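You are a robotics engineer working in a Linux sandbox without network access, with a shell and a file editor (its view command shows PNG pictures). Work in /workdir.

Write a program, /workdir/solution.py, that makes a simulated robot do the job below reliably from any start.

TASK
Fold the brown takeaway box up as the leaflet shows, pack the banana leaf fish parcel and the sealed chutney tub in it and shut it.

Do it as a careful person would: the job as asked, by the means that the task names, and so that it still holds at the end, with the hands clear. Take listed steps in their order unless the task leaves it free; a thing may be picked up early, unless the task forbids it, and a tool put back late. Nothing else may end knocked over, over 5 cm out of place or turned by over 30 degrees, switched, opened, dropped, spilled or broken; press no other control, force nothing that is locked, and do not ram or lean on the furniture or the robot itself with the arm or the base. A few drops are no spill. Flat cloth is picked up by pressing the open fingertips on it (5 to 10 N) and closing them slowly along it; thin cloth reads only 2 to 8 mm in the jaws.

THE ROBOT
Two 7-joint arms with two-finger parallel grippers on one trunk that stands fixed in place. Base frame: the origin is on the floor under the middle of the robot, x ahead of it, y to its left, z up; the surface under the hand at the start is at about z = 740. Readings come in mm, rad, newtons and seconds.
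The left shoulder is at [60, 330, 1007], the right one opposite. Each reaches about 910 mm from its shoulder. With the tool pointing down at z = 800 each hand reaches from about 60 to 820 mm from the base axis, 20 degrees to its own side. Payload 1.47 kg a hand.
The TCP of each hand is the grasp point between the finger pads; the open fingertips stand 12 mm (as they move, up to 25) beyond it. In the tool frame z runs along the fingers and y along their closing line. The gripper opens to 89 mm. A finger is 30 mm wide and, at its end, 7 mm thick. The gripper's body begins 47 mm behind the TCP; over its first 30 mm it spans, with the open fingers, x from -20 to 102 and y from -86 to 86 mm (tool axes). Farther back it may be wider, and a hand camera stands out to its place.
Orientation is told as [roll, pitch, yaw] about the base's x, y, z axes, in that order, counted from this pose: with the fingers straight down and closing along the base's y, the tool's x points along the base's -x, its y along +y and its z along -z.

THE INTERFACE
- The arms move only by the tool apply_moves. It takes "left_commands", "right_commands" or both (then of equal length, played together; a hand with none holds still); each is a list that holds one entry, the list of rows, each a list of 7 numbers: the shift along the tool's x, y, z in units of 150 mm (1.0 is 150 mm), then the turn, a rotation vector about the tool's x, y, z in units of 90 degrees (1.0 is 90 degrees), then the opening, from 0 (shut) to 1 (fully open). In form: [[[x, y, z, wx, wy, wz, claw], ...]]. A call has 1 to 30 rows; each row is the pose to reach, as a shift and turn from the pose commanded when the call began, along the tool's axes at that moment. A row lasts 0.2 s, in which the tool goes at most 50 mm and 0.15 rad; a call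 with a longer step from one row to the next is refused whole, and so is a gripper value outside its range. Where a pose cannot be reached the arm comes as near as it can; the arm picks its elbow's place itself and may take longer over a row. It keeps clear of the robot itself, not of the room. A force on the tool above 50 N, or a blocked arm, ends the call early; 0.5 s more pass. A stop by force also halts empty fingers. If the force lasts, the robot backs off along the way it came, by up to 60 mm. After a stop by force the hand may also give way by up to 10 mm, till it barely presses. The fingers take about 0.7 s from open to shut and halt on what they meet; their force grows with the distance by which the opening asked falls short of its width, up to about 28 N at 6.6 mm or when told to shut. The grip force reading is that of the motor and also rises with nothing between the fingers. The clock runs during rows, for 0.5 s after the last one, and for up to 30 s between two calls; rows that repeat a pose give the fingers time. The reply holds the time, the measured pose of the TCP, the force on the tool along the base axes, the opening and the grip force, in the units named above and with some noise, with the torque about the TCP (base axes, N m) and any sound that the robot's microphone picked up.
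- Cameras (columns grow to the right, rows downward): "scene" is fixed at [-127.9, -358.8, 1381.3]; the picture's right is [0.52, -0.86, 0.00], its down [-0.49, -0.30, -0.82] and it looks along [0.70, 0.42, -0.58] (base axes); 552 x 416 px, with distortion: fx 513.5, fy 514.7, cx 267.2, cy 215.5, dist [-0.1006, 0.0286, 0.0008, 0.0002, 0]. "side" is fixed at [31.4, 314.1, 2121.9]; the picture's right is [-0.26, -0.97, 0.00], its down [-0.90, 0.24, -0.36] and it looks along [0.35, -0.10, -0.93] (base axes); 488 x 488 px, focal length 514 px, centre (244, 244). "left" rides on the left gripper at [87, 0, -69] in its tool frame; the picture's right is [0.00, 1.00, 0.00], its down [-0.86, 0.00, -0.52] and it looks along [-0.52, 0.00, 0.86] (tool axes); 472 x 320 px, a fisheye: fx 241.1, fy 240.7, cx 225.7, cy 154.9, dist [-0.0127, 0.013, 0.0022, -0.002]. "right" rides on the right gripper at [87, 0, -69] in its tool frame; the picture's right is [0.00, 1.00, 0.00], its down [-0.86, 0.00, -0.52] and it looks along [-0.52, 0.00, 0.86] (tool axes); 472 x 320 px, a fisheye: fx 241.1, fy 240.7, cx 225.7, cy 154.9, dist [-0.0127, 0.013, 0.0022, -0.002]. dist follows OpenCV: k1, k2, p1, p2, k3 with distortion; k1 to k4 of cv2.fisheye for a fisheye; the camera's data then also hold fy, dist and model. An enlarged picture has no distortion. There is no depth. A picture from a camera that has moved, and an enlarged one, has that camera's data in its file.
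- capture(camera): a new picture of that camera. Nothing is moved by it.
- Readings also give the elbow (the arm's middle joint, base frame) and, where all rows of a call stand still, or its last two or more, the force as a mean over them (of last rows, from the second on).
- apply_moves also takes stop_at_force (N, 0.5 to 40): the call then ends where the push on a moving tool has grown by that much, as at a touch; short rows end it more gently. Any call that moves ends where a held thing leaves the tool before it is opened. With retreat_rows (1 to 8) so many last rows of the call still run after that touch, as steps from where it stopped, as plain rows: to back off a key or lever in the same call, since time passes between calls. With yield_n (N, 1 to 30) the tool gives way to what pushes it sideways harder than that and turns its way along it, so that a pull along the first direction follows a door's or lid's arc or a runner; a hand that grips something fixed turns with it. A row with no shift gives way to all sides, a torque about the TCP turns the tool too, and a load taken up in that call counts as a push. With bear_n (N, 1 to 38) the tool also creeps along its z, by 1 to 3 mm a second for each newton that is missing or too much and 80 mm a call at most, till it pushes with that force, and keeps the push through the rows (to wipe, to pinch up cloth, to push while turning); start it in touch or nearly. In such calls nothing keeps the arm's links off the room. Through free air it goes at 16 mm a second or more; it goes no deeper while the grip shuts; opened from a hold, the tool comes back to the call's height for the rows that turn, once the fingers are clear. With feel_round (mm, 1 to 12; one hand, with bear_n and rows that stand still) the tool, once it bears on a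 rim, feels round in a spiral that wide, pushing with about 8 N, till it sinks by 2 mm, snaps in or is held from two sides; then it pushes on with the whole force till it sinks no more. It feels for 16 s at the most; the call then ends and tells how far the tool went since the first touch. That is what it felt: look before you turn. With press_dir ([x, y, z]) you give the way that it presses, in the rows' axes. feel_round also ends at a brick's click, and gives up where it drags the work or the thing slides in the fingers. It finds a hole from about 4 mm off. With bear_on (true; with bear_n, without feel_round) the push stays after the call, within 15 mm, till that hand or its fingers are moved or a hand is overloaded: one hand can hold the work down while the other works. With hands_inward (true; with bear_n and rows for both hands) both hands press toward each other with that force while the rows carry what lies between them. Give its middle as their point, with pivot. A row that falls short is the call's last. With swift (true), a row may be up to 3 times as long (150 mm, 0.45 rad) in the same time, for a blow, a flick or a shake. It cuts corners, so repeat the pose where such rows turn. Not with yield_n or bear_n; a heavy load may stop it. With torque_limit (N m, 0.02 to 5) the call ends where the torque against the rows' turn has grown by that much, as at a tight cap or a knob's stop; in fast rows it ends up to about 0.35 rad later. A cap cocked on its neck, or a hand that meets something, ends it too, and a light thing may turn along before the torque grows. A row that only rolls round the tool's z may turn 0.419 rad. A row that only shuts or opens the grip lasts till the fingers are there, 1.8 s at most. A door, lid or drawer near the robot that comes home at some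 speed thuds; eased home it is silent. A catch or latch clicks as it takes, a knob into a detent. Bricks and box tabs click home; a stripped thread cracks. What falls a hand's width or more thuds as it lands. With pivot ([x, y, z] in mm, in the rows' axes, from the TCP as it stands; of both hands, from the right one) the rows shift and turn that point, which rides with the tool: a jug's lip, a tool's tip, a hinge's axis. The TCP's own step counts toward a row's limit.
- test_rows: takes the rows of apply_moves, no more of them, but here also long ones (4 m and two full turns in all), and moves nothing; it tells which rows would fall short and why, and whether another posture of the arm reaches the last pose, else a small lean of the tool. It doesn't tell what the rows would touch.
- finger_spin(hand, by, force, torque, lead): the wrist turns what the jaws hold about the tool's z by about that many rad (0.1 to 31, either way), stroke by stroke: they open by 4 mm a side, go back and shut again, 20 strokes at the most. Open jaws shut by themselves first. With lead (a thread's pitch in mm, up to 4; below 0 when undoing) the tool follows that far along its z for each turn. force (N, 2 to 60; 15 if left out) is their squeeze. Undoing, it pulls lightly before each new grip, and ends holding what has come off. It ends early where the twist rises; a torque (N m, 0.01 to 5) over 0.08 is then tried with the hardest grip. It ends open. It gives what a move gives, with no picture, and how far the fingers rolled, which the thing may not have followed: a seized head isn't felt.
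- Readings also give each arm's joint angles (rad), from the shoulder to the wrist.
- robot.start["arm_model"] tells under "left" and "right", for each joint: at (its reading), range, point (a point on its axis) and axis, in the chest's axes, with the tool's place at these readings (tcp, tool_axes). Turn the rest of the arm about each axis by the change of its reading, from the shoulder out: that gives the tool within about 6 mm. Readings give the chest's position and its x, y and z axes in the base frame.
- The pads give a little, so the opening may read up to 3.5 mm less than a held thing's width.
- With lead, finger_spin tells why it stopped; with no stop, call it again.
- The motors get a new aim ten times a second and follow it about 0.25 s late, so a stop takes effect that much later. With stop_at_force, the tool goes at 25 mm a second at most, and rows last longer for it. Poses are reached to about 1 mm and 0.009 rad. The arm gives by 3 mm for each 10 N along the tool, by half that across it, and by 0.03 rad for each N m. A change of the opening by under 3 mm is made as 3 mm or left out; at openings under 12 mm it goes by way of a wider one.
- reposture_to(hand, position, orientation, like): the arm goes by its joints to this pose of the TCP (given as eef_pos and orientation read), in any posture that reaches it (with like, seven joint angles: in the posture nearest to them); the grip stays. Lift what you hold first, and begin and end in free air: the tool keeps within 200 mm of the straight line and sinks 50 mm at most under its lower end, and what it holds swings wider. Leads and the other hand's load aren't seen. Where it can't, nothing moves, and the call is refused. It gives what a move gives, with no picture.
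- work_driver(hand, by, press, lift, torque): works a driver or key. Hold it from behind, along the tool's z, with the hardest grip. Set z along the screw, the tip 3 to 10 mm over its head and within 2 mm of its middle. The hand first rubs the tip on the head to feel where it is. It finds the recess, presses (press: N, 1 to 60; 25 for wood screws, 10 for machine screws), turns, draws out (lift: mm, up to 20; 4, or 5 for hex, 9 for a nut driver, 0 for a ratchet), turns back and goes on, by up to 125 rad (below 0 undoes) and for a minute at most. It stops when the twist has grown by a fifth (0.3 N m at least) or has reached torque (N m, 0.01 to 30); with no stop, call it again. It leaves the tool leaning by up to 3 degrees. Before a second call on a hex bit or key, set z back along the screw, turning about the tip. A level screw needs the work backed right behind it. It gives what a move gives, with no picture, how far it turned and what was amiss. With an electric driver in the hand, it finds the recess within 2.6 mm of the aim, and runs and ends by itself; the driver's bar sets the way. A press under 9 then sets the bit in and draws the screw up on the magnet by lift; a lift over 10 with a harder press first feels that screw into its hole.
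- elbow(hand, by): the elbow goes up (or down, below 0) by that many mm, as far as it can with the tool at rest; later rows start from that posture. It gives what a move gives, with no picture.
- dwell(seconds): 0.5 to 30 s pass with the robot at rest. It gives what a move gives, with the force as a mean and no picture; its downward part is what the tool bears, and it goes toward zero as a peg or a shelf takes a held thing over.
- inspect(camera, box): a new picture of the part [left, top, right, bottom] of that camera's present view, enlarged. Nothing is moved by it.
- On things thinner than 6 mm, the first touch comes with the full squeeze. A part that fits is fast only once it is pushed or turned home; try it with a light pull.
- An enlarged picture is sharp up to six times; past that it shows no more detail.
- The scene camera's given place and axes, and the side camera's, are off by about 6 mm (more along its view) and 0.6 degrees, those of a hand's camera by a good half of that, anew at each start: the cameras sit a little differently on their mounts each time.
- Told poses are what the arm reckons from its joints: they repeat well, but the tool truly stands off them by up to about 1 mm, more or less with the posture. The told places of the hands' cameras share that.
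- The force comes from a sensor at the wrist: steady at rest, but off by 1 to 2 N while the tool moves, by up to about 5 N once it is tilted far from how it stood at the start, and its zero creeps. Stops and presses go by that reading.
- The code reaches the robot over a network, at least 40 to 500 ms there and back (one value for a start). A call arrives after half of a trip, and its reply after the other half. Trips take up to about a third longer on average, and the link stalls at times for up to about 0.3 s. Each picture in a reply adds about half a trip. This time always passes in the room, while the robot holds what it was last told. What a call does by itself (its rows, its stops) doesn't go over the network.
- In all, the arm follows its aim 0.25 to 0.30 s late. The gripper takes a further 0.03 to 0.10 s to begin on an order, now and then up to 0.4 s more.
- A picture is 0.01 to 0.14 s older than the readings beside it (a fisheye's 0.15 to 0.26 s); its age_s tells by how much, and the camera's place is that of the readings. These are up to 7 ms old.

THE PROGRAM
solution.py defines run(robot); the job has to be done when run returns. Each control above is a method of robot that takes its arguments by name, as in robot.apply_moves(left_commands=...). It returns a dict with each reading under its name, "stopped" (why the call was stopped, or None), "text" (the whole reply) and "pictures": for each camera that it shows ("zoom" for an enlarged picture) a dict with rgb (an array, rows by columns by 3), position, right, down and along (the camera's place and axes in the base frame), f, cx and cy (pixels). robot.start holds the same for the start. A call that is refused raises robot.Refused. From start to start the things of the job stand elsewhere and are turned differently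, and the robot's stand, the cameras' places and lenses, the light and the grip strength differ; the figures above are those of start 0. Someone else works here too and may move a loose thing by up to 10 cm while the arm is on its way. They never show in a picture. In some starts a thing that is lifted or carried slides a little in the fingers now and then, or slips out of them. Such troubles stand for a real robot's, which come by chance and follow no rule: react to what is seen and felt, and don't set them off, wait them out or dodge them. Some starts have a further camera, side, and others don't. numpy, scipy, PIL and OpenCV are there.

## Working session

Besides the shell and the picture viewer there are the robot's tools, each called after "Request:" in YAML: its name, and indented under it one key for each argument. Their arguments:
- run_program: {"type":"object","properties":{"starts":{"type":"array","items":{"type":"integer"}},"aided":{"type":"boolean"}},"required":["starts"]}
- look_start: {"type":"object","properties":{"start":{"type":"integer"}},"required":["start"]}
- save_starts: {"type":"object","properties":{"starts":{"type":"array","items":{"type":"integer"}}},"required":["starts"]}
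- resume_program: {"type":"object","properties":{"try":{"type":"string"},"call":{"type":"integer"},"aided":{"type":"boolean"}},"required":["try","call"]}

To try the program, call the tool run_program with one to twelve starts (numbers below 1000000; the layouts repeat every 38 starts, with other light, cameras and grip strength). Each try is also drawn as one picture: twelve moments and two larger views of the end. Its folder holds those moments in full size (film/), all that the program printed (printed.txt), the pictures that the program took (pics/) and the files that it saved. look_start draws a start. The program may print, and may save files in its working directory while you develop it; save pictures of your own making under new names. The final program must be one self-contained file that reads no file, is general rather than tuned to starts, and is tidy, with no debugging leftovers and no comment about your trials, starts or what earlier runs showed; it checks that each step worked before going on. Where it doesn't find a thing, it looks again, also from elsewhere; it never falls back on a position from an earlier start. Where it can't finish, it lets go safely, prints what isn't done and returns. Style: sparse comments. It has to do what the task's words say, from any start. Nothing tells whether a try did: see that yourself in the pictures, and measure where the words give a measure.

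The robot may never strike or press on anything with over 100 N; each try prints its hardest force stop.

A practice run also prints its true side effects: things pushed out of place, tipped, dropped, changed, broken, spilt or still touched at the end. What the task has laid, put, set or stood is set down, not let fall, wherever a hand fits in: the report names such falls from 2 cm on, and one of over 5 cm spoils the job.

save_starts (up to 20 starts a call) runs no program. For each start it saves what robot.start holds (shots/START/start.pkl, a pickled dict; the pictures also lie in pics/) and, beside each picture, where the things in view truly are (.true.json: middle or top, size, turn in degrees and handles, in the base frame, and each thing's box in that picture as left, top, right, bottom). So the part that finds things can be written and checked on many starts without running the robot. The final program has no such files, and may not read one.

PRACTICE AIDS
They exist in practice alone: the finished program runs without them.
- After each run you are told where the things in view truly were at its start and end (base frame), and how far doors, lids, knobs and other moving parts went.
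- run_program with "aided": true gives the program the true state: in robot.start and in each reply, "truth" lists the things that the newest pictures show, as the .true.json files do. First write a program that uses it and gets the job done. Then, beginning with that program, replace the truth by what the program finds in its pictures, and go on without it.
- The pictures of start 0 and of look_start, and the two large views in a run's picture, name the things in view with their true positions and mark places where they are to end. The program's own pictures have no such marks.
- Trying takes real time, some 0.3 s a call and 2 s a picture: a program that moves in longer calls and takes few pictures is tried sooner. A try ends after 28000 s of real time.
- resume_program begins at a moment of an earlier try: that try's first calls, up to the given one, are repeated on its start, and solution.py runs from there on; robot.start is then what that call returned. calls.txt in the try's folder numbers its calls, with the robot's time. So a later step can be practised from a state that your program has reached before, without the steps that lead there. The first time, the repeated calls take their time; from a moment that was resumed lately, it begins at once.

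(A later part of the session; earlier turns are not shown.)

Request:
run_program:
  starts: [4000,4001,4002,4003,4004,4005,4006,4007]
  aided: true

```text
start 4000: the program ran to its end; ended at 1024 s after 390 calls; force stops 0; side effects: none; picture: runs/074_start4000/film.png
truly, at the start (base frame, mm): brown takeaway box middle [454.0, 45.0, 741.0], turned -92.0 degrees; banana leaf fish parcel middle [356.0, -236.0, 758.0], turned 108.0 degrees; brown takeaway box inside top [456.0, 45.0, 743.0], turned -92.0 degrees; sealed chutney tub middle [447.0, -207.0, 760.0], turned 108.0 degrees; brown takeaway box left side middle [458.0, 169.0, 741.0], turned to 0.0 degrees (shut 90.0, open 0.0); small steel tray middle [390.0, -225.0, 746.0], turned 108.0 degrees; brown takeaway box left front ear middle [346.0, 172.0, 741.0], turned to -0.0 degrees (shut 90.0, open 0.0); brown takeaway box left back ear middle [569.0, 165.0, 741.0], turned to 0.0 degrees (shut 90.0, open 0.0); brown takeaway box front wall middle [342.0, 48.0, 741.0], turned to -0.0 degrees (shut 90.0, open 0.0); brown takeaway box back wall middle [566.0, 41.0, 741.0], turned to -0.0 degrees (shut 90.0, open 0.0); brown takeaway box wall top middle [314.0, 49.0, 741.0], turned to -0.0 degrees (shut 90.0, open 0.0); brown takeaway box inner wall middle [286.0, 50.0, 741.0], turned to -0.0 degrees (shut 90.0, open 0.0); brown takeaway box right side middle [450.0, -79.0, 741.0], turned to 0.0 degrees (shut 90.0, open 0.0); brown takeaway box right front ear middle [337.0, -75.0, 741.0], turned to -0.0 degrees (shut 90.0, open 0.0); brown takeaway box left lid wing middle [679.0, 151.0, 741.0], turned to 0.0 degrees (shut 90.0, open 0.0); brown takeaway box right back ear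 middle [561.0, -83.0, 741.0], turned to 0.0 degrees (shut 90.0, open 0.0)
truly, at the end (base frame, mm): brown takeaway box middle [405.0, 50.0, 741.0], turned -82.0 degrees; banana leaf fish parcel middle [405.0, 87.0, 757.0], turned 98.0 degrees; brown takeaway box inside top [407.0, 51.0, 743.0], turned -82.0 degrees; sealed chutney tub middle [416.0, 8.0, 759.0], turned 103.0 degrees; small steel tray middle [391.0, -227.0, 746.0], turned 108.0 degrees; brown takeaway box left lid wing middle [396.0, 144.0, 772.0], turned to 90.6 degrees (shut 90.0, open 0.0); brown takeaway box left side middle [392.0, 149.0, 767.0], turned to 89.2 degrees (shut 90.0, open 0.0); brown takeaway box left front ear middle [313.0, 109.0, 767.0], turned to 89.6 degrees (shut 90.0, open 0.0); brown takeaway box left back ear middle [478.0, 132.0, 767.0], turned to 89.5 degrees (shut 90.0, open 0.0)
truly, parts that move: brown takeaway box left side turns from 90 (shut) to 0 (open) degrees: 0 at the start, 0 to 145.4 on the way, 89.2 at the end; brown takeaway box left front ear turns from 90 (shut) to 0 (open) degrees: -0 at the start, -25.6 to 149.2 on the way, 89.6 at the end; brown takeaway box left back ear turns from 90 (shut) to 0 (open) degrees: 0 at the start, -25.6 to 144.1 on the way, 89.5 at the end; brown takeaway box front wall turns from 90 (shut) to 0 (open) degrees: -0 at the start, -0 to 90.6 on the way, 89.4 at the end; brown takeaway box back wall turns from 90 (shut) to 0 (open) degrees: -0 at the start, -0.2 to 90.5 on the way, 87.5 at the end; brown takeaway box wall top turns from 90 (shut) to 0 (open) degrees: -0 at the start, -0 to 98.4 on the way, 85.5 at the end; brown takeaway box inner wall turns from 90 (shut) to 0 (open) degrees: -0 at the start, -0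 to 109.8 on the way, 93.6 at the end; brown takeaway box right side turns from 90 (shut) to 0 (open) degrees: 0 at the start, 0 to 146.6 on the way, 89.2 at the end
parcel: injected slip
tub: injected slip

start 4001: the program ran to its end; ended at 995 s after 386 calls; force stops 0; side effects: none; picture: runs/074_start4001/film.png
truly, at the start (base frame, mm): brown takeaway box middle [502.0, 128.0, 741.0], turned -74.0 degrees; banana leaf fish parcel middle [554.0, -200.0, 758.0], turned 179.0 degrees; brown takeaway box inside top [503.0, 128.0, 743.0], turned -74.0 degrees; sealed chutney tub middle [556.0, -104.0, 760.0], turned 179.0 degrees; small steel tray middle [555.0, -164.0, 746.0], turned 179.0 degrees; brown takeaway box right front ear middle [428.0, -23.0, 741.0], turned to -0.0 degrees (shut 90.0, open 0.0); brown takeaway box left front ear middle [359.0, 216.0, 741.0], turned to -0.0 degrees (shut 90.0, open 0.0); brown takeaway box left side middle [467.0, 247.0, 741.0], turned to 0.0 degrees (shut 90.0, open 0.0); brown takeaway box front wall middle [394.0, 97.0, 741.0], turned to -0.0 degrees (shut 90.0, open 0.0); brown takeaway box wall top middle [367.0, 89.0, 741.0], turned to -0.0 degrees (shut 90.0, open 0.0); brown takeaway box right side middle [536.0, 8.0, 741.0], turned to 0.0 degrees (shut 90.0, open 0.0); brown takeaway box inner wall middle [340.0, 81.0, 741.0], turned to -0.0 degrees (shut 90.0, open 0.0); brown takeaway box left back ear middle [574.0, 278.0, 741.0], turned to 0.0 degrees (shut 90.0, open 0.0); brown takeaway box back wall middle [609.0, 159.0, 741.0], turned to -0.0 degrees (shut 90.0, open 0.0); brown takeaway box right back ear middle [643.0, 39.0, 741.0], turned to 0.0 degrees (shut 90.0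, open 0.0); brown takeaway box left lid wing middle [683.0, 299.0, 741.0], turned to 0.0 degrees (shut 90.0, open 0.0)
truly, at the end (base frame, mm): brown takeaway box middle [403.0, 73.0, 741.0], turned -81.0 degrees; banana leaf fish parcel middle [405.0, 108.0, 757.0], turned -81.0 degrees; brown takeaway box inside top [405.0, 73.0, 743.0], turned -81.0 degrees; sealed chutney tub middle [418.0, 29.0, 759.0], turned 180.0 degrees; brown takeaway box left lid wing middle [393.0, 167.0, 772.0], turned to 90.3 degrees (shut 90.0, open 0.0); brown takeaway box left side middle [388.0, 171.0, 767.0], turned to 89.2 degrees (shut 90.0, open 0.0); brown takeaway box left front ear middle [310.0, 129.0, 767.0], turned to 89.6 degrees (shut 90.0, open 0.0); brown takeaway box left back ear middle [475.0, 156.0, 767.0], turned to 89.5 degrees (shut 90.0, open 0.0); brown takeaway box wall top middle [321.0, 60.0, 792.0], turned to 85.7 degrees (shut 90.0, open 0.0); brown takeaway box lid middle [410.0, 74.0, 792.0], turned to 92.4 degrees (shut 90.0, open 0.0)
truly, parts that move: brown takeaway box right front ear turns from 90 (shut) to 0 (open) degrees: -0 at the start, -25.5 to 144.2 on the way, 89.6 at the end; brown takeaway box left front ear turns from 90 (shut) to 0 (open) degrees: -0 at the start, -27.9 to 146.3 on the way, 89.6 at the end; brown takeaway box left side turns from 90 (shut) to 0 (open) degrees: 0 at the start, 0 to 146.5 on the way, 89.2 at the end; brown takeaway box front wall turns from 90 (shut) to 0 (open) degrees: -0 at the start, -0 to 90.7 on the way, 89.4 at the end; brown takeaway box wall top turns from 90 (shut) to 0 (open) degrees: -0 at the start, -0 to 98.4 on the way, 85.7 at the end; brown takeaway box right side turns from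 90 (shut) to 0 (open) degrees: 0 at the start, 0 to 145.3 on the way, 89.2 at the end; brown takeaway box inner wall turns from 90 (shut) to 0 (open) degrees: -0 at the start, -0 to 109.5 on the way, 93.5 at the end; brown takeaway box left back ear turns from 90 (shut) to 0 (open) degrees: 0 at the start, -27.9 to 141.1 on the way, 89.5 at the end
parcel: injected slip
tub: injected slip

start 4002: the program ran to its end; ended at 1037 s after 403 calls; force stops 0; side effects: tk tub was dropped, not set down; sealed chutney tub was let fall 7 cm into its place; picture: runs/074_start4002/film.png
truly, at the start (base frame, mm): brown takeaway box middle [499.0, 127.0, 741.0], turned -100.0 degrees; banana leaf fish parcel middle [597.0, -154.0, 758.0], turned 7.0 degrees; brown takeaway box inside top [501.0, 126.0, 743.0], turned -100.0 degrees; sealed chutney tub middle [609.0, -250.0, 760.0], turned 7.0 degrees; brown takeaway box front wall middle [389.0, 146.0, 741.0], turned to -0.0 degrees (shut 90.0, open 0.0); brown takeaway box wall top middle [361.0, 151.0, 741.0], turned to -0.0 degrees (shut 90.0, open 0.0); brown takeaway box inner wall middle [334.0, 155.0, 741.0], turned to -0.0 degrees (shut 90.0, open 0.0); brown takeaway box left front ear middle [410.0, 268.0, 741.0], turned to -0.0 degrees (shut 90.0, open 0.0); brown takeaway box left side middle [521.0, 249.0, 741.0], turned to 0.0 degrees (shut 90.0, open 0.0); brown takeaway box right front ear middle [367.0, 24.0, 741.0], turned to -0.0 degrees (shut 90.0, open 0.0); brown takeaway box right side middle [478.0, 4.0, 741.0], turned to 0.0 degrees (shut 90.0, open 0.0); brown takeaway box back wall middle [609.0, 107.0, 741.0], turned to -0.0 degrees (shut 90.0, open 0.0); brown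 takeaway box left back ear middle [630.0, 230.0, 741.0], turned to 0.0 degrees (shut 90.0, open 0.0); brown takeaway box right back ear middle [588.0, -15.0, 741.0], turned to 0.0 degrees (shut 90.0, open 0.0); small steel tray middle [602.0, -190.0, 746.0], turned 7.0 degrees; brown takeaway box lid middle [714.0, 89.0, 741.0], turned to 0.0 degrees (shut 90.0, open 0.0)
truly, at the end (base frame, mm): brown takeaway box middle [400.0, 59.0, 741.0], turned -82.0 degrees; banana leaf fish parcel middle [399.0, 96.0, 757.0], turned 98.0 degrees; brown takeaway box inside top [402.0, 59.0, 743.0], turned -82.0 degrees; sealed chutney tub middle [415.0, -70.0, 763.0], turned 8.0 degrees; brown takeaway box left side middle [387.0, 158.0, 767.0], turned to 89.0 degrees (shut 90.0, open 0.0); brown takeaway box left front ear middle [308.0, 117.0, 767.0], turned to 89.6 degrees (shut 90.0, open 0.0); brown takeaway box left lid wing middle [573.0, 177.0, 834.0], turned to 94.7 degrees (shut 90.0, open 0.0); brown takeaway box left back ear middle [476.0, 142.0, 767.0], turned to 84.3 degrees (shut 90.0, open 0.0); brown takeaway box wall top middle [318.0, 48.0, 792.0], turned to 85.8 degrees (shut 90.0, open 0.0)
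truly, parts that move: brown takeaway box front wall turns from 90 (shut) to 0 (open) degrees: -0 at the start, -0 to 90.7 on the way, 89.4 at the end; brown takeaway box wall top turns from 90 (shut) to 0 (open) degrees: -0 at the start, -0 to 98.4 on the way, 85.8 at the end; brown takeaway box inner wall turns from 90 (shut) to 0 (open) degrees: -0 at the start, -0 to 109.8 on the way, 93.4 at the end; brown takeaway box left front ear turns from 90 (shut) to 0 (open) degrees: -0 at the start, -24.4 to 145.4 on the way, 89.6 at the end; brown takeaway box left side turns from 90 (shut) to 0 (open) degrees: 0 at the start, 0 to 144.9 on the way, 89 at the end; brown takeaway box right front ear turns from 90 (shut) to 0 (open) degrees: -0 at the start, -27.9 to 146.4 on the way, 89.6 at the end; brown takeaway box right side turns from 90 (shut) to 0 (open) degrees: 0 at the start, 0 to 146.7 on the way, 89.2 at the end; brown takeaway box back wall turns from 90 (shut) to 0 (open) degrees: -0 at the start, -0.7 to 87 on the way, 35.2 at the end
parcel: injected slip
tub: injected slip
tub: it is not to be seen
tub: it is not to be seen
Not done: tub, lid

start 4003: the program ran to its end; ended at 1038 s after 408 calls; force stops 0; side effects: none; picture: runs/074_start4003/film.png
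truly, at the start (base frame, mm): brown takeaway box middle [505.0, 126.0, 741.0], turned -70.0 degrees; banana leaf fish parcel middle [510.0, -113.0, 758.0], turned 88.0 degrees; brown takeaway box inside top [506.0, 127.0, 743.0], turned -70.0 degrees; sealed chutney tub middle [606.0, -116.0, 760.0], turned 88.0 degrees; brown takeaway box right front ear middle [441.0, -28.0, 741.0], turned to -0.0 degrees (shut 90.0, open 0.0); small steel tray middle [546.0, -114.0, 746.0], turned 88.0 degrees; brown takeaway box right side middle [547.0, 10.0, 741.0], turned to 0.0 degrees (shut 90.0, open 0.0); brown takeaway box wall top middle [373.0, 79.0, 741.0], turned to -0.0 degrees (shut 90.0, open 0.0); brown takeaway box front wall middle [399.0, 88.0, 741.0], turned to -0.0 degrees (shut 90.0, open 0.0); brown takeaway box inner wall middle [347.0, 69.0, 741.0], turned to -0.0 degrees (shut 90.0, open 0.0); brown takeaway box left front ear middle [357.0, 205.0, 741.0], turned to -0.0 degrees (shut 90.0, open 0.0); brown takeaway box left side middle [462.0, 243.0, 741.0], turned to 0.0 degrees (shut 90.0, open 0.0); brown takeaway box right back ear middle [651.0, 48.0, 741.0], turned to 0.0 degrees (shut 90.0, open 0.0); brown takeaway box left back ear middle [567.0, 281.0, 741.0], turned to 0.0 degrees (shut 90.0, open 0.0); brown takeaway box back wall middle [610.0, 164.0, 741.0], turned to -0.0 degrees (shut 90.0, open 0.0); brown takeaway box left lid wing middle [674.0, 309.0, 741.0], turned to 0.0 degrees (shut 90.0, open 0.0)
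truly, at the end (base frame, mm): brown takeaway box middle [444.0, 70.0, 741.0], turned -74.0 degrees; banana leaf fish parcel middle [444.0, 108.0, 757.0], turned 105.0 degrees; sealed chutney tub middle [463.0, 27.0, 759.0], turned 88.0 degrees; brown takeaway box left side middle [417.0, 165.0, 767.0], turned to 89.3 degrees (shut 90.0, open 0.0); brown takeaway box left lid wing middle [422.0, 162.0, 772.0], turned to 91.2 degrees (shut 90.0, open 0.0); brown takeaway box left front ear middle [344.0, 115.0, 767.0], turned to 89.6 degrees (shut 90.0, open 0.0); brown takeaway box left back ear middle [505.0, 161.0, 767.0], turned to 89.4 degrees (shut 90.0, open 0.0)
truly, parts that move: brown takeaway box right front ear turns from 90 (shut) to 0 (open) degrees: -0 at the start, -27.9 to 146.4 on the way, 89.6 at the end; brown takeaway box right side turns from 90 (shut) to 0 (open) degrees: 0 at the start, 0 to 146.8 on the way, 89.3 at the end; brown takeaway box wall top turns from 90 (shut) to 0 (open) degrees: -0 at the start, -0 to 97.8 on the way, 85.9 at the end; brown takeaway box front wall turns from 90 (shut) to 0 (open) degrees: -0 at the start, -0.1 to 90.7 on the way, 89.4 at the end; brown takeaway box inner wall turns from 90 (shut) to 0 (open) degrees: -0 at the start, -0 to 108.5 on the way, 93.2 at the end; brown takeaway box left front ear turns from 90 (shut) to 0 (open) degrees: -0 at the start, -27.9 to 143.8 on the way, 89.6 at the end; brown takeaway box left side turns from 90 (shut) to 0 (open) degrees: 0 at the start, 0 to 146.5 on the way, 89.3 at the end; brown takeaway box right back ear turns from 90 (shut) to 0 (open) degrees: 0 at the start, -27.9 to 145.3 on the way, 89.4 at the end
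front roll: the wall slipped off
parcel: injected slip
tub: injected slip

start 4004: the program ran to its end; ended at 1238 s after 447 calls; force stops 0; side effects: tk parcel was dropped, not set down; banana leaf fish parcel was let fall 7 cm into its place; picture: runs/074_start4004/film.png
truly, at the start (base frame, mm): brown takeaway box middle [547.0, 146.0, 741.0], turned -82.0 degrees; banana leaf fish parcel middle [546.0, -148.0, 758.0], turned -21.0 degrees; brown takeaway box inside top [549.0, 147.0, 743.0], turned -82.0 degrees; sealed chutney tub middle [512.0, -238.0, 760.0], turned -21.0 degrees; small steel tray middle [534.0, -182.0, 746.0], turned -21.0 degrees; brown takeaway box front wall middle [436.0, 131.0, 741.0], turned to -0.0 degrees (shut 90.0, open 0.0); brown takeaway box wall top middle [408.0, 128.0, 741.0], turned to -0.0 degrees (shut 90.0, open 0.0); brown takeaway box inner wall middle [380.0, 124.0, 741.0], turned to -0.0 degrees (shut 90.0, open 0.0); brown takeaway box left front ear middle [419.0, 254.0, 741.0], turned to -0.0 degrees (shut 90.0, open 0.0); brown takeaway box left side middle [530.0, 270.0, 741.0], turned to 0.0 degrees (shut 90.0, open 0.0); brown takeaway box right front ear middle [452.0, 8.0, 741.0], turned to -0.0 degrees (shut 90.0, open 0.0); brown takeaway box right side middle [564.0, 23.0, 741.0], turned to 0.0 degrees (shut 90.0, open 0.0); brown takeaway box back wall middle [658.0, 162.0, 741.0], turned to -0.0 degrees (shut 90.0, open 0.0); brown takeaway box left back ear middle [640.0, 284.0, 741.0], turned to 0.0 degrees (shut 90.0, open 0.0); brown takeaway box right back ear middle [674.0, 39.0, 741.0], turned to 0.0 degrees (shut 90.0, open 0.0)
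truly, at the end (base frame, mm): brown takeaway box middle [392.0, 65.0, 741.0], turned -84.0 degrees; banana leaf fish parcel middle [403.0, -5.0, 757.0], turned 97.0 degrees; brown takeaway box inside top [394.0, 65.0, 743.0], turned -84.0 degrees; sealed chutney tub middle [398.0, 107.0, 759.0], turned -21.0 degrees; brown takeaway box left lid wing middle [475.0, 169.0, 863.0], turned to 90.6 degrees (shut 90.0, open 0.0); brown takeaway box left side middle [381.0, 164.0, 767.0], turned to 89.3 degrees (shut 90.0, open 0.0); brown takeaway box lid flap middle [479.0, 74.0, 948.0], turned to 68.6 degrees (shut 90.0, open 0.0); brown takeaway box left front ear middle [301.0, 126.0, 767.0], turned to 89.6 degrees (shut 90.0, open 0.0); brown takeaway box left back ear middle [469.0, 145.0, 767.0], turned to 86.5 degrees (shut 90.0, open 0.0); brown takeaway box wall top middle [309.0, 56.0, 792.0], turned to 85.8 degrees (shut 90.0, open 0.0); brown takeaway box lid middle [505.0, 77.0, 861.0], turned to 44.2 degrees (shut 90.0, open 0.0)
truly, parts that move: brown takeaway box front wall turns from 90 (shut) to 0 (open) degrees: -0 at the start, -0 to 90.7 on the way, 89.4 at the end; brown takeaway box wall top turns from 90 (shut) to 0 (open) degrees: -0 at the start, -0 to 98.4 on the way, 85.8 at the end; brown takeaway box inner wall turns from 90 (shut) to 0 (open) degrees: -0 at the start, -0 to 109.5 on the way, 93.3 at the end; brown takeaway box left front ear turns from 90 (shut) to 0 (open) degrees: -0 at the start, -26.2 to 145.1 on the way, 89.6 at the end; brown takeaway box left side turns from 90 (shut) to 0 (open) degrees: 0 at the start, 0 to 145.6 on the way, 89.3 at the end; brown takeaway box right front ear turns from 90 (shut) to 0 (open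) degrees: -0 at the start, -26.7 to 148.3 on the way, 89.6 at the end; brown takeaway box right side turns from 90 (shut) to 0 (open) degrees: 0 at the start, 0 to 145.8 on the way, 89.3 at the end; brown takeaway box back wall turns from 90 (shut) to 0 (open) degrees: -0 at the start, -0.1 to 90.5 on the way, 63.9 at the end
parcel: injected slip
tub: injected slip
lid: the flap does not go in
lid: the flap does not go in
lid: the flap does not go in
Not done: lid

start 4005: the program ran to its end; ended at 1063 s after 386 calls; force stops 0; side effects: none; picture: runs/074_start4005/film.png
truly, at the start (base frame, mm): brown takeaway box middle [458.0, 126.0, 741.0], turned 33.0 degrees; banana leaf fish parcel middle [515.0, -230.0, 758.0], turned 11.0 degrees; brown takeaway box inside top [457.0, 127.0, 743.0], turned 33.0 degrees; sealed chutney tub middle [535.0, -324.0, 760.0], turned 11.0 degrees; brown takeaway box back wall middle [397.0, 220.0, 741.0], turned to -0.0 degrees (shut 90.0, open 0.0); small steel tray middle [523.0, -266.0, 746.0], turned 11.0 degrees; brown takeaway box right back ear middle [502.0, 286.0, 741.0], turned to 0.0 degrees (shut 90.0, open 0.0); brown takeaway box right side middle [562.0, 193.0, 741.0], turned to -0.0 degrees (shut 90.0, open 0.0); brown takeaway box left back ear middle [293.0, 152.0, 741.0], turned to 0.0 degrees (shut 90.0, open 0.0); brown takeaway box left side middle [353.0, 59.0, 741.0], turned to 0.0 degrees (shut 90.0, open 0.0); brown takeaway box lid middle [340.0, 309.0, 741.0], turned to 0.0 degrees (shut 90.0, open 0.0); brown takeaway box front wall middle [518.0, 31.0, 741.0], turned to -0.0 degrees (shut 90.0, open 0.0); brown takeaway box left front ear middle [414.0, -36.0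, 741.0], turned to -0.0 degrees (shut 90.0, open 0.0); brown takeaway box right lid wing middle [434.0, 374.0, 741.0], turned to 0.0 degrees (shut 90.0, open 0.0); brown takeaway box left lid wing middle [242.0, 251.0, 741.0], turned to 0.0 degrees (shut 90.0, open 0.0); brown takeaway box wall top middle [533.0, 8.0, 741.0], turned to -0.0 degrees (shut 90.0, open 0.0)
truly, at the end (base frame, mm): brown takeaway box middle [404.0, 62.0, 741.0], turned -82.0 degrees; banana leaf fish parcel middle [406.0, 98.0, 757.0], turned 98.0 degrees; brown takeaway box inside top [406.0, 62.0, 743.0], turned -82.0 degrees; brown takeaway box left side middle [391.0, 160.0, 767.0], turned to 89.6 degrees (shut 90.0, open 0.0); brown takeaway box left lid wing middle [396.0, 155.0, 772.0], turned to 93.0 degrees (shut 90.0, open 0.0); brown takeaway box left front ear middle [312.0, 120.0, 767.0], turned to 89.6 degrees (shut 90.0, open 0.0); small steel tray middle [523.0, -266.0, 746.0], turned 12.0 degrees; brown takeaway box left back ear middle [477.0, 143.0, 767.0], turned to 89.4 degrees (shut 90.0, open 0.0); brown takeaway box wall top middle [322.0, 50.0, 792.0], turned to 87.0 degrees (shut 90.0, open 0.0)
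truly, parts that move: brown takeaway box back wall turns from 90 (shut) to 0 (open) degrees: -0 at the start, -1 to 90.5 on the way, 87.5 at the end; brown takeaway box right back ear turns from 90 (shut) to 0 (open) degrees: 0 at the start, -25.4 to 143.7 on the way, 89.4 at the end; brown takeaway box right side turns from 90 (shut) to 0 (open) degrees: -0 at the start, -0 to 145.3 on the way, 89.5 at the end; brown takeaway box left back ear turns from 90 (shut) to 0 (open) degrees: 0 at the start, -27.9 to 144.3 on the way, 89.4 at the end; brown takeaway box left side turns from 90 (shut) to 0 (open) degrees: 0 at the start, 0 to 146.5 on the way, 89.6 at the end; brown takeaway box lid turns from 90 (shut) to 0 (open) degrees: 0 at the start, -1.2 to 92.5 on the way, 92.5 at the end; brown takeaway box front wall turns from 90 (shut) to 0 (open) degrees: -0 at the start, -0 to 90.6 on the way, 89.4 at the end; brown takeaway box left front ear turns from 90 (shut) to 0 (open) degrees: -0 at the start, -27.9 to 147.5 on the way, 89.6 at the end
parcel: injected slip
tub: injected slip

start 4006: the program ran to its end; ended at 1061 s after 384 calls; force stops 0; side effects: none; picture: runs/074_start4006/film.png
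truly, at the start (base frame, mm): brown takeaway box middle [446.0, 278.0, 741.0], turned -103.0 degrees; banana leaf fish parcel middle [470.0, -90.0, 758.0], turned -38.0 degrees; brown takeaway box inside top [447.0, 277.0, 743.0], turned -103.0 degrees; sealed chutney tub middle [411.0, -165.0, 760.0], turned -38.0 degrees; small steel tray middle [448.0, -118.0, 746.0], turned -38.0 degrees; brown takeaway box right side middle [417.0, 157.0, 741.0], turned to 0.0 degrees (shut 90.0, open 0.0); brown takeaway box front wall middle [337.0, 304.0, 741.0], turned to -0.0 degrees (shut 90.0, open 0.0); brown takeaway box right front ear middle [307.0, 183.0, 741.0], turned to -0.0 degrees (shut 90.0, open 0.0); brown takeaway box wall top middle [309.0, 310.0, 741.0], turned to -0.0 degrees (shut 90.0, open 0.0); brown takeaway box inner wall middle [282.0, 317.0, 741.0], turned to -0.0 degrees (shut 90.0, open 0.0); brown takeaway box right back ear middle [525.0, 131.0, 741.0], turned to 0.0 degrees (shut 90.0, open 0.0); brown takeaway box back wall middle [554.0, 252.0, 741.0], turned to -0.0 degrees (shut 90.0, open 0.0); brown takeaway box left side middle [474.0, 398.0, 741.0], turned to 0.0 degrees (shut 90.0, open 0.0); brown takeaway box left front ear middle [365.0, 424.0, 741.0], turned to -0.0 degrees (shut 90.0, open 0.0); brown takeaway box right lid wing middle [634.0, 115.0, 741.0], turned to 0.0 degrees (shut 90.0, open 0.0); brown takeaway box left back ear middle [583.0, 372.0, 741.0], turned to 0.0 degrees (shut 90.0, open 0.0)
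truly, at the end (base frame, mm): brown takeaway box middle [392.0, 103.0, 741.0], turned -78.0 degrees; banana leaf fish parcel middle [400.0, 139.0, 757.0], turned -78.0 degrees; sealed chutney tub middle [407.0, 53.0, 759.0], turned -38.0 degrees; brown takeaway box left lid wing middle [377.0, 195.0, 772.0], turned to 92.4 degrees (shut 90.0, open 0.0); brown takeaway box left side middle [372.0, 200.0, 767.0], turned to 89.3 degrees (shut 90.0, open 0.0); brown takeaway box left front ear middle [296.0, 154.0, 767.0], turned to 89.6 degrees (shut 90.0, open 0.0); brown takeaway box left back ear middle [459.0, 190.0, 767.0], turned to 89.4 degrees (shut 90.0, open 0.0); brown takeaway box wall top middle [311.0, 86.0, 792.0], turned to 87.0 degrees (shut 90.0, open 0.0); brown takeaway box lid middle [399.0, 104.0, 792.0], turned to 92.4 degrees (shut 90.0, open 0.0); brown takeaway box lid flap middle [319.0, 87.0, 771.0], turned to 87.3 degrees (shut 90.0, open 0.0); brown takeaway box inner wall middle [314.0, 86.0, 767.0], turned to 92.2 degrees (shut 90.0, open 0.0); brown takeaway box front wall middle [307.0, 85.0, 767.0], turned to 89.4 degrees (shut 90.0, open 0.0)
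truly, parts that move: brown takeaway box right side turns from 90 (shut) to 0 (open) degrees: 0 at the start, 0 to 145.2 on the way, 89.2 at the end; brown takeaway box front wall turns from 90 (shut) to 0 (open) degrees: -0 at the start, -0 to 90.8 on the way, 89.4 at the end; brown takeaway box right front ear turns from 90 (shut) to 0 (open) degrees: -0 at the start, -25 to 145.4 on the way, 89.6 at the end; brown takeaway box wall top turns from 90 (shut) to 0 (open) degrees: -0 at the start, -0 to 98.4 on the way, 87 at the end; brown takeaway box inner wall turns from 90 (shut) to 0 (open) degrees: -0 at the start, -0 to 110.1 on the way, 92.2 at the end; brown takeaway box right back ear turns from 90 (shut) to 0 (open) degrees: 0 at the start, -25 to 143.9 on the way, 89.4 at the end; brown takeaway box back wall turns from 90 (shut) to 0 (open) degrees: -0 at the start, -0.1 to 90.5 on the way, 87.5 at the end; brown takeaway box left side turns from 90 (shut) to 0 (open) degrees: 0 at the start, 0 to 145.9 on the way, 89.3 at the end
parcel: injected slip
tub: injected slip

start 4007: the program ran to its end; ended at 987 s after 401 calls; force stops 0; side effects: sealed chutney tub was let fall 4 cm into its place; picture: runs/074_start4007/film.png
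truly, at the start (base frame, mm): brown takeaway box middle [516.0, -3.0, 741.0], turned -100.0 degrees; banana leaf fish parcel middle [460.0, -264.0, 758.0], turned 24.0 degrees; brown takeaway box inside top [517.0, -3.0, 743.0], turned -100.0 degrees; sealed chutney tub middle [499.0, -351.0, 760.0], turned 24.0 degrees; brown takeaway box wall top middle [378.0, 21.0, 741.0], turned to -0.0 degrees (shut 90.0, open 0.0); brown takeaway box front wall middle [406.0, 16.0, 741.0], turned to -0.0 degrees (shut 90.0, open 0.0); brown takeaway box inner wall middle [350.0, 26.0, 741.0], turned to -0.0 degrees (shut 90.0, open 0.0); small steel tray middle [474.0, -296.0, 746.0], turned 24.0 degrees; brown takeaway box left front ear middle [427.0, 139.0, 741.0], turned to -0.0 degrees (shut 90.0, open 0.0); brown takeaway box right front ear middle [383.0, -106.0, 741.0], turned to -0.0 degrees (shut 90.0, open 0.0); brown takeaway box left side middle [537.0, 119.0, 741.0], turned to 0.0 degrees (shut 90.0, open 0.0); brown takeaway box right side middle [494.0, -125.0, 741.0], turned to 0.0 degrees (shut 90.0, open 0.0); brown takeaway box back wall middle [626.0, -23.0, 741.0], turned to -0.0 degrees (shut 90.0, open 0.0); brown takeaway box left back ear middle [647.0, 99.0, 741.0], turned to 0.0 degrees (shut 90.0, open 0.0); brown takeaway box right back ear middle [603.0, -145.0, 741.0], turned to 0.0 degrees (shut 90.0, open 0.0)
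truly, at the end (base frame, mm): brown takeaway box middle [442.0, 40.0, 741.0], turned -70.0 degrees; banana leaf fish parcel middle [434.0, 75.0, 757.0], turned 110.0 degrees; brown takeaway box inside top [444.0, 40.0, 743.0], turned -70.0 degrees; sealed chutney tub middle [565.0, -149.0, 756.0], turned -157.0 degrees; small steel tray middle [474.0, -296.0, 746.0], turned 24.0 degrees; brown takeaway box left side middle [408.0, 133.0, 767.0], turned to 89.0 degrees (shut 90.0, open 0.0); brown takeaway box left lid wing middle [587.0, 192.0, 833.0], turned to 92.5 degrees (shut 90.0, open 0.0); brown takeaway box left front ear middle [340.0, 77.0, 767.0], turned to 89.6 degrees (shut 90.0, open 0.0)
truly, parts that move: brown takeaway box wall top turns from 90 (shut) to 0 (open) degrees: -0 at the start, -0 to 98.4 on the way, 86.4 at the end; brown takeaway box front wall turns from 90 (shut) to 0 (open) degrees: -0 at the start, -0 to 90.7 on the way, 89.4 at the end; brown takeaway box inner wall turns from 90 (shut) to 0 (open) degrees: -0 at the start, -0 to 109.7 on the way, 92.8 at the end; brown takeaway box left front ear turns from 90 (shut) to 0 (open) degrees: -0 at the start, -27.5 to 145.2 on the way, 89.6 at the end; brown takeaway box right front ear turns from 90 (shut) to 0 (open) degrees: -0 at the start, -26.9 to 144 on the way, 89.6 at the end; brown takeaway box left side turns from 90 (shut) to 0 (open) degrees: 0 at the start, 0 to 146.1 on the way, 89 at the end; brown takeaway box right side turns from 90 (shut) to 0 (open) degrees: 0 at the start, 0 to 145.9 on the way, 89.2 at the end; brown takeaway box back wall turns from 90 (shut) to 0 (open) degrees: -0 at the start, -0.3 to 87.1 on the way, 34.5 at the end
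parcel: injected slip
tub: injected slip
tub: it is not to be seen
tub: it is not to be seen
Not done: tub, lid
```

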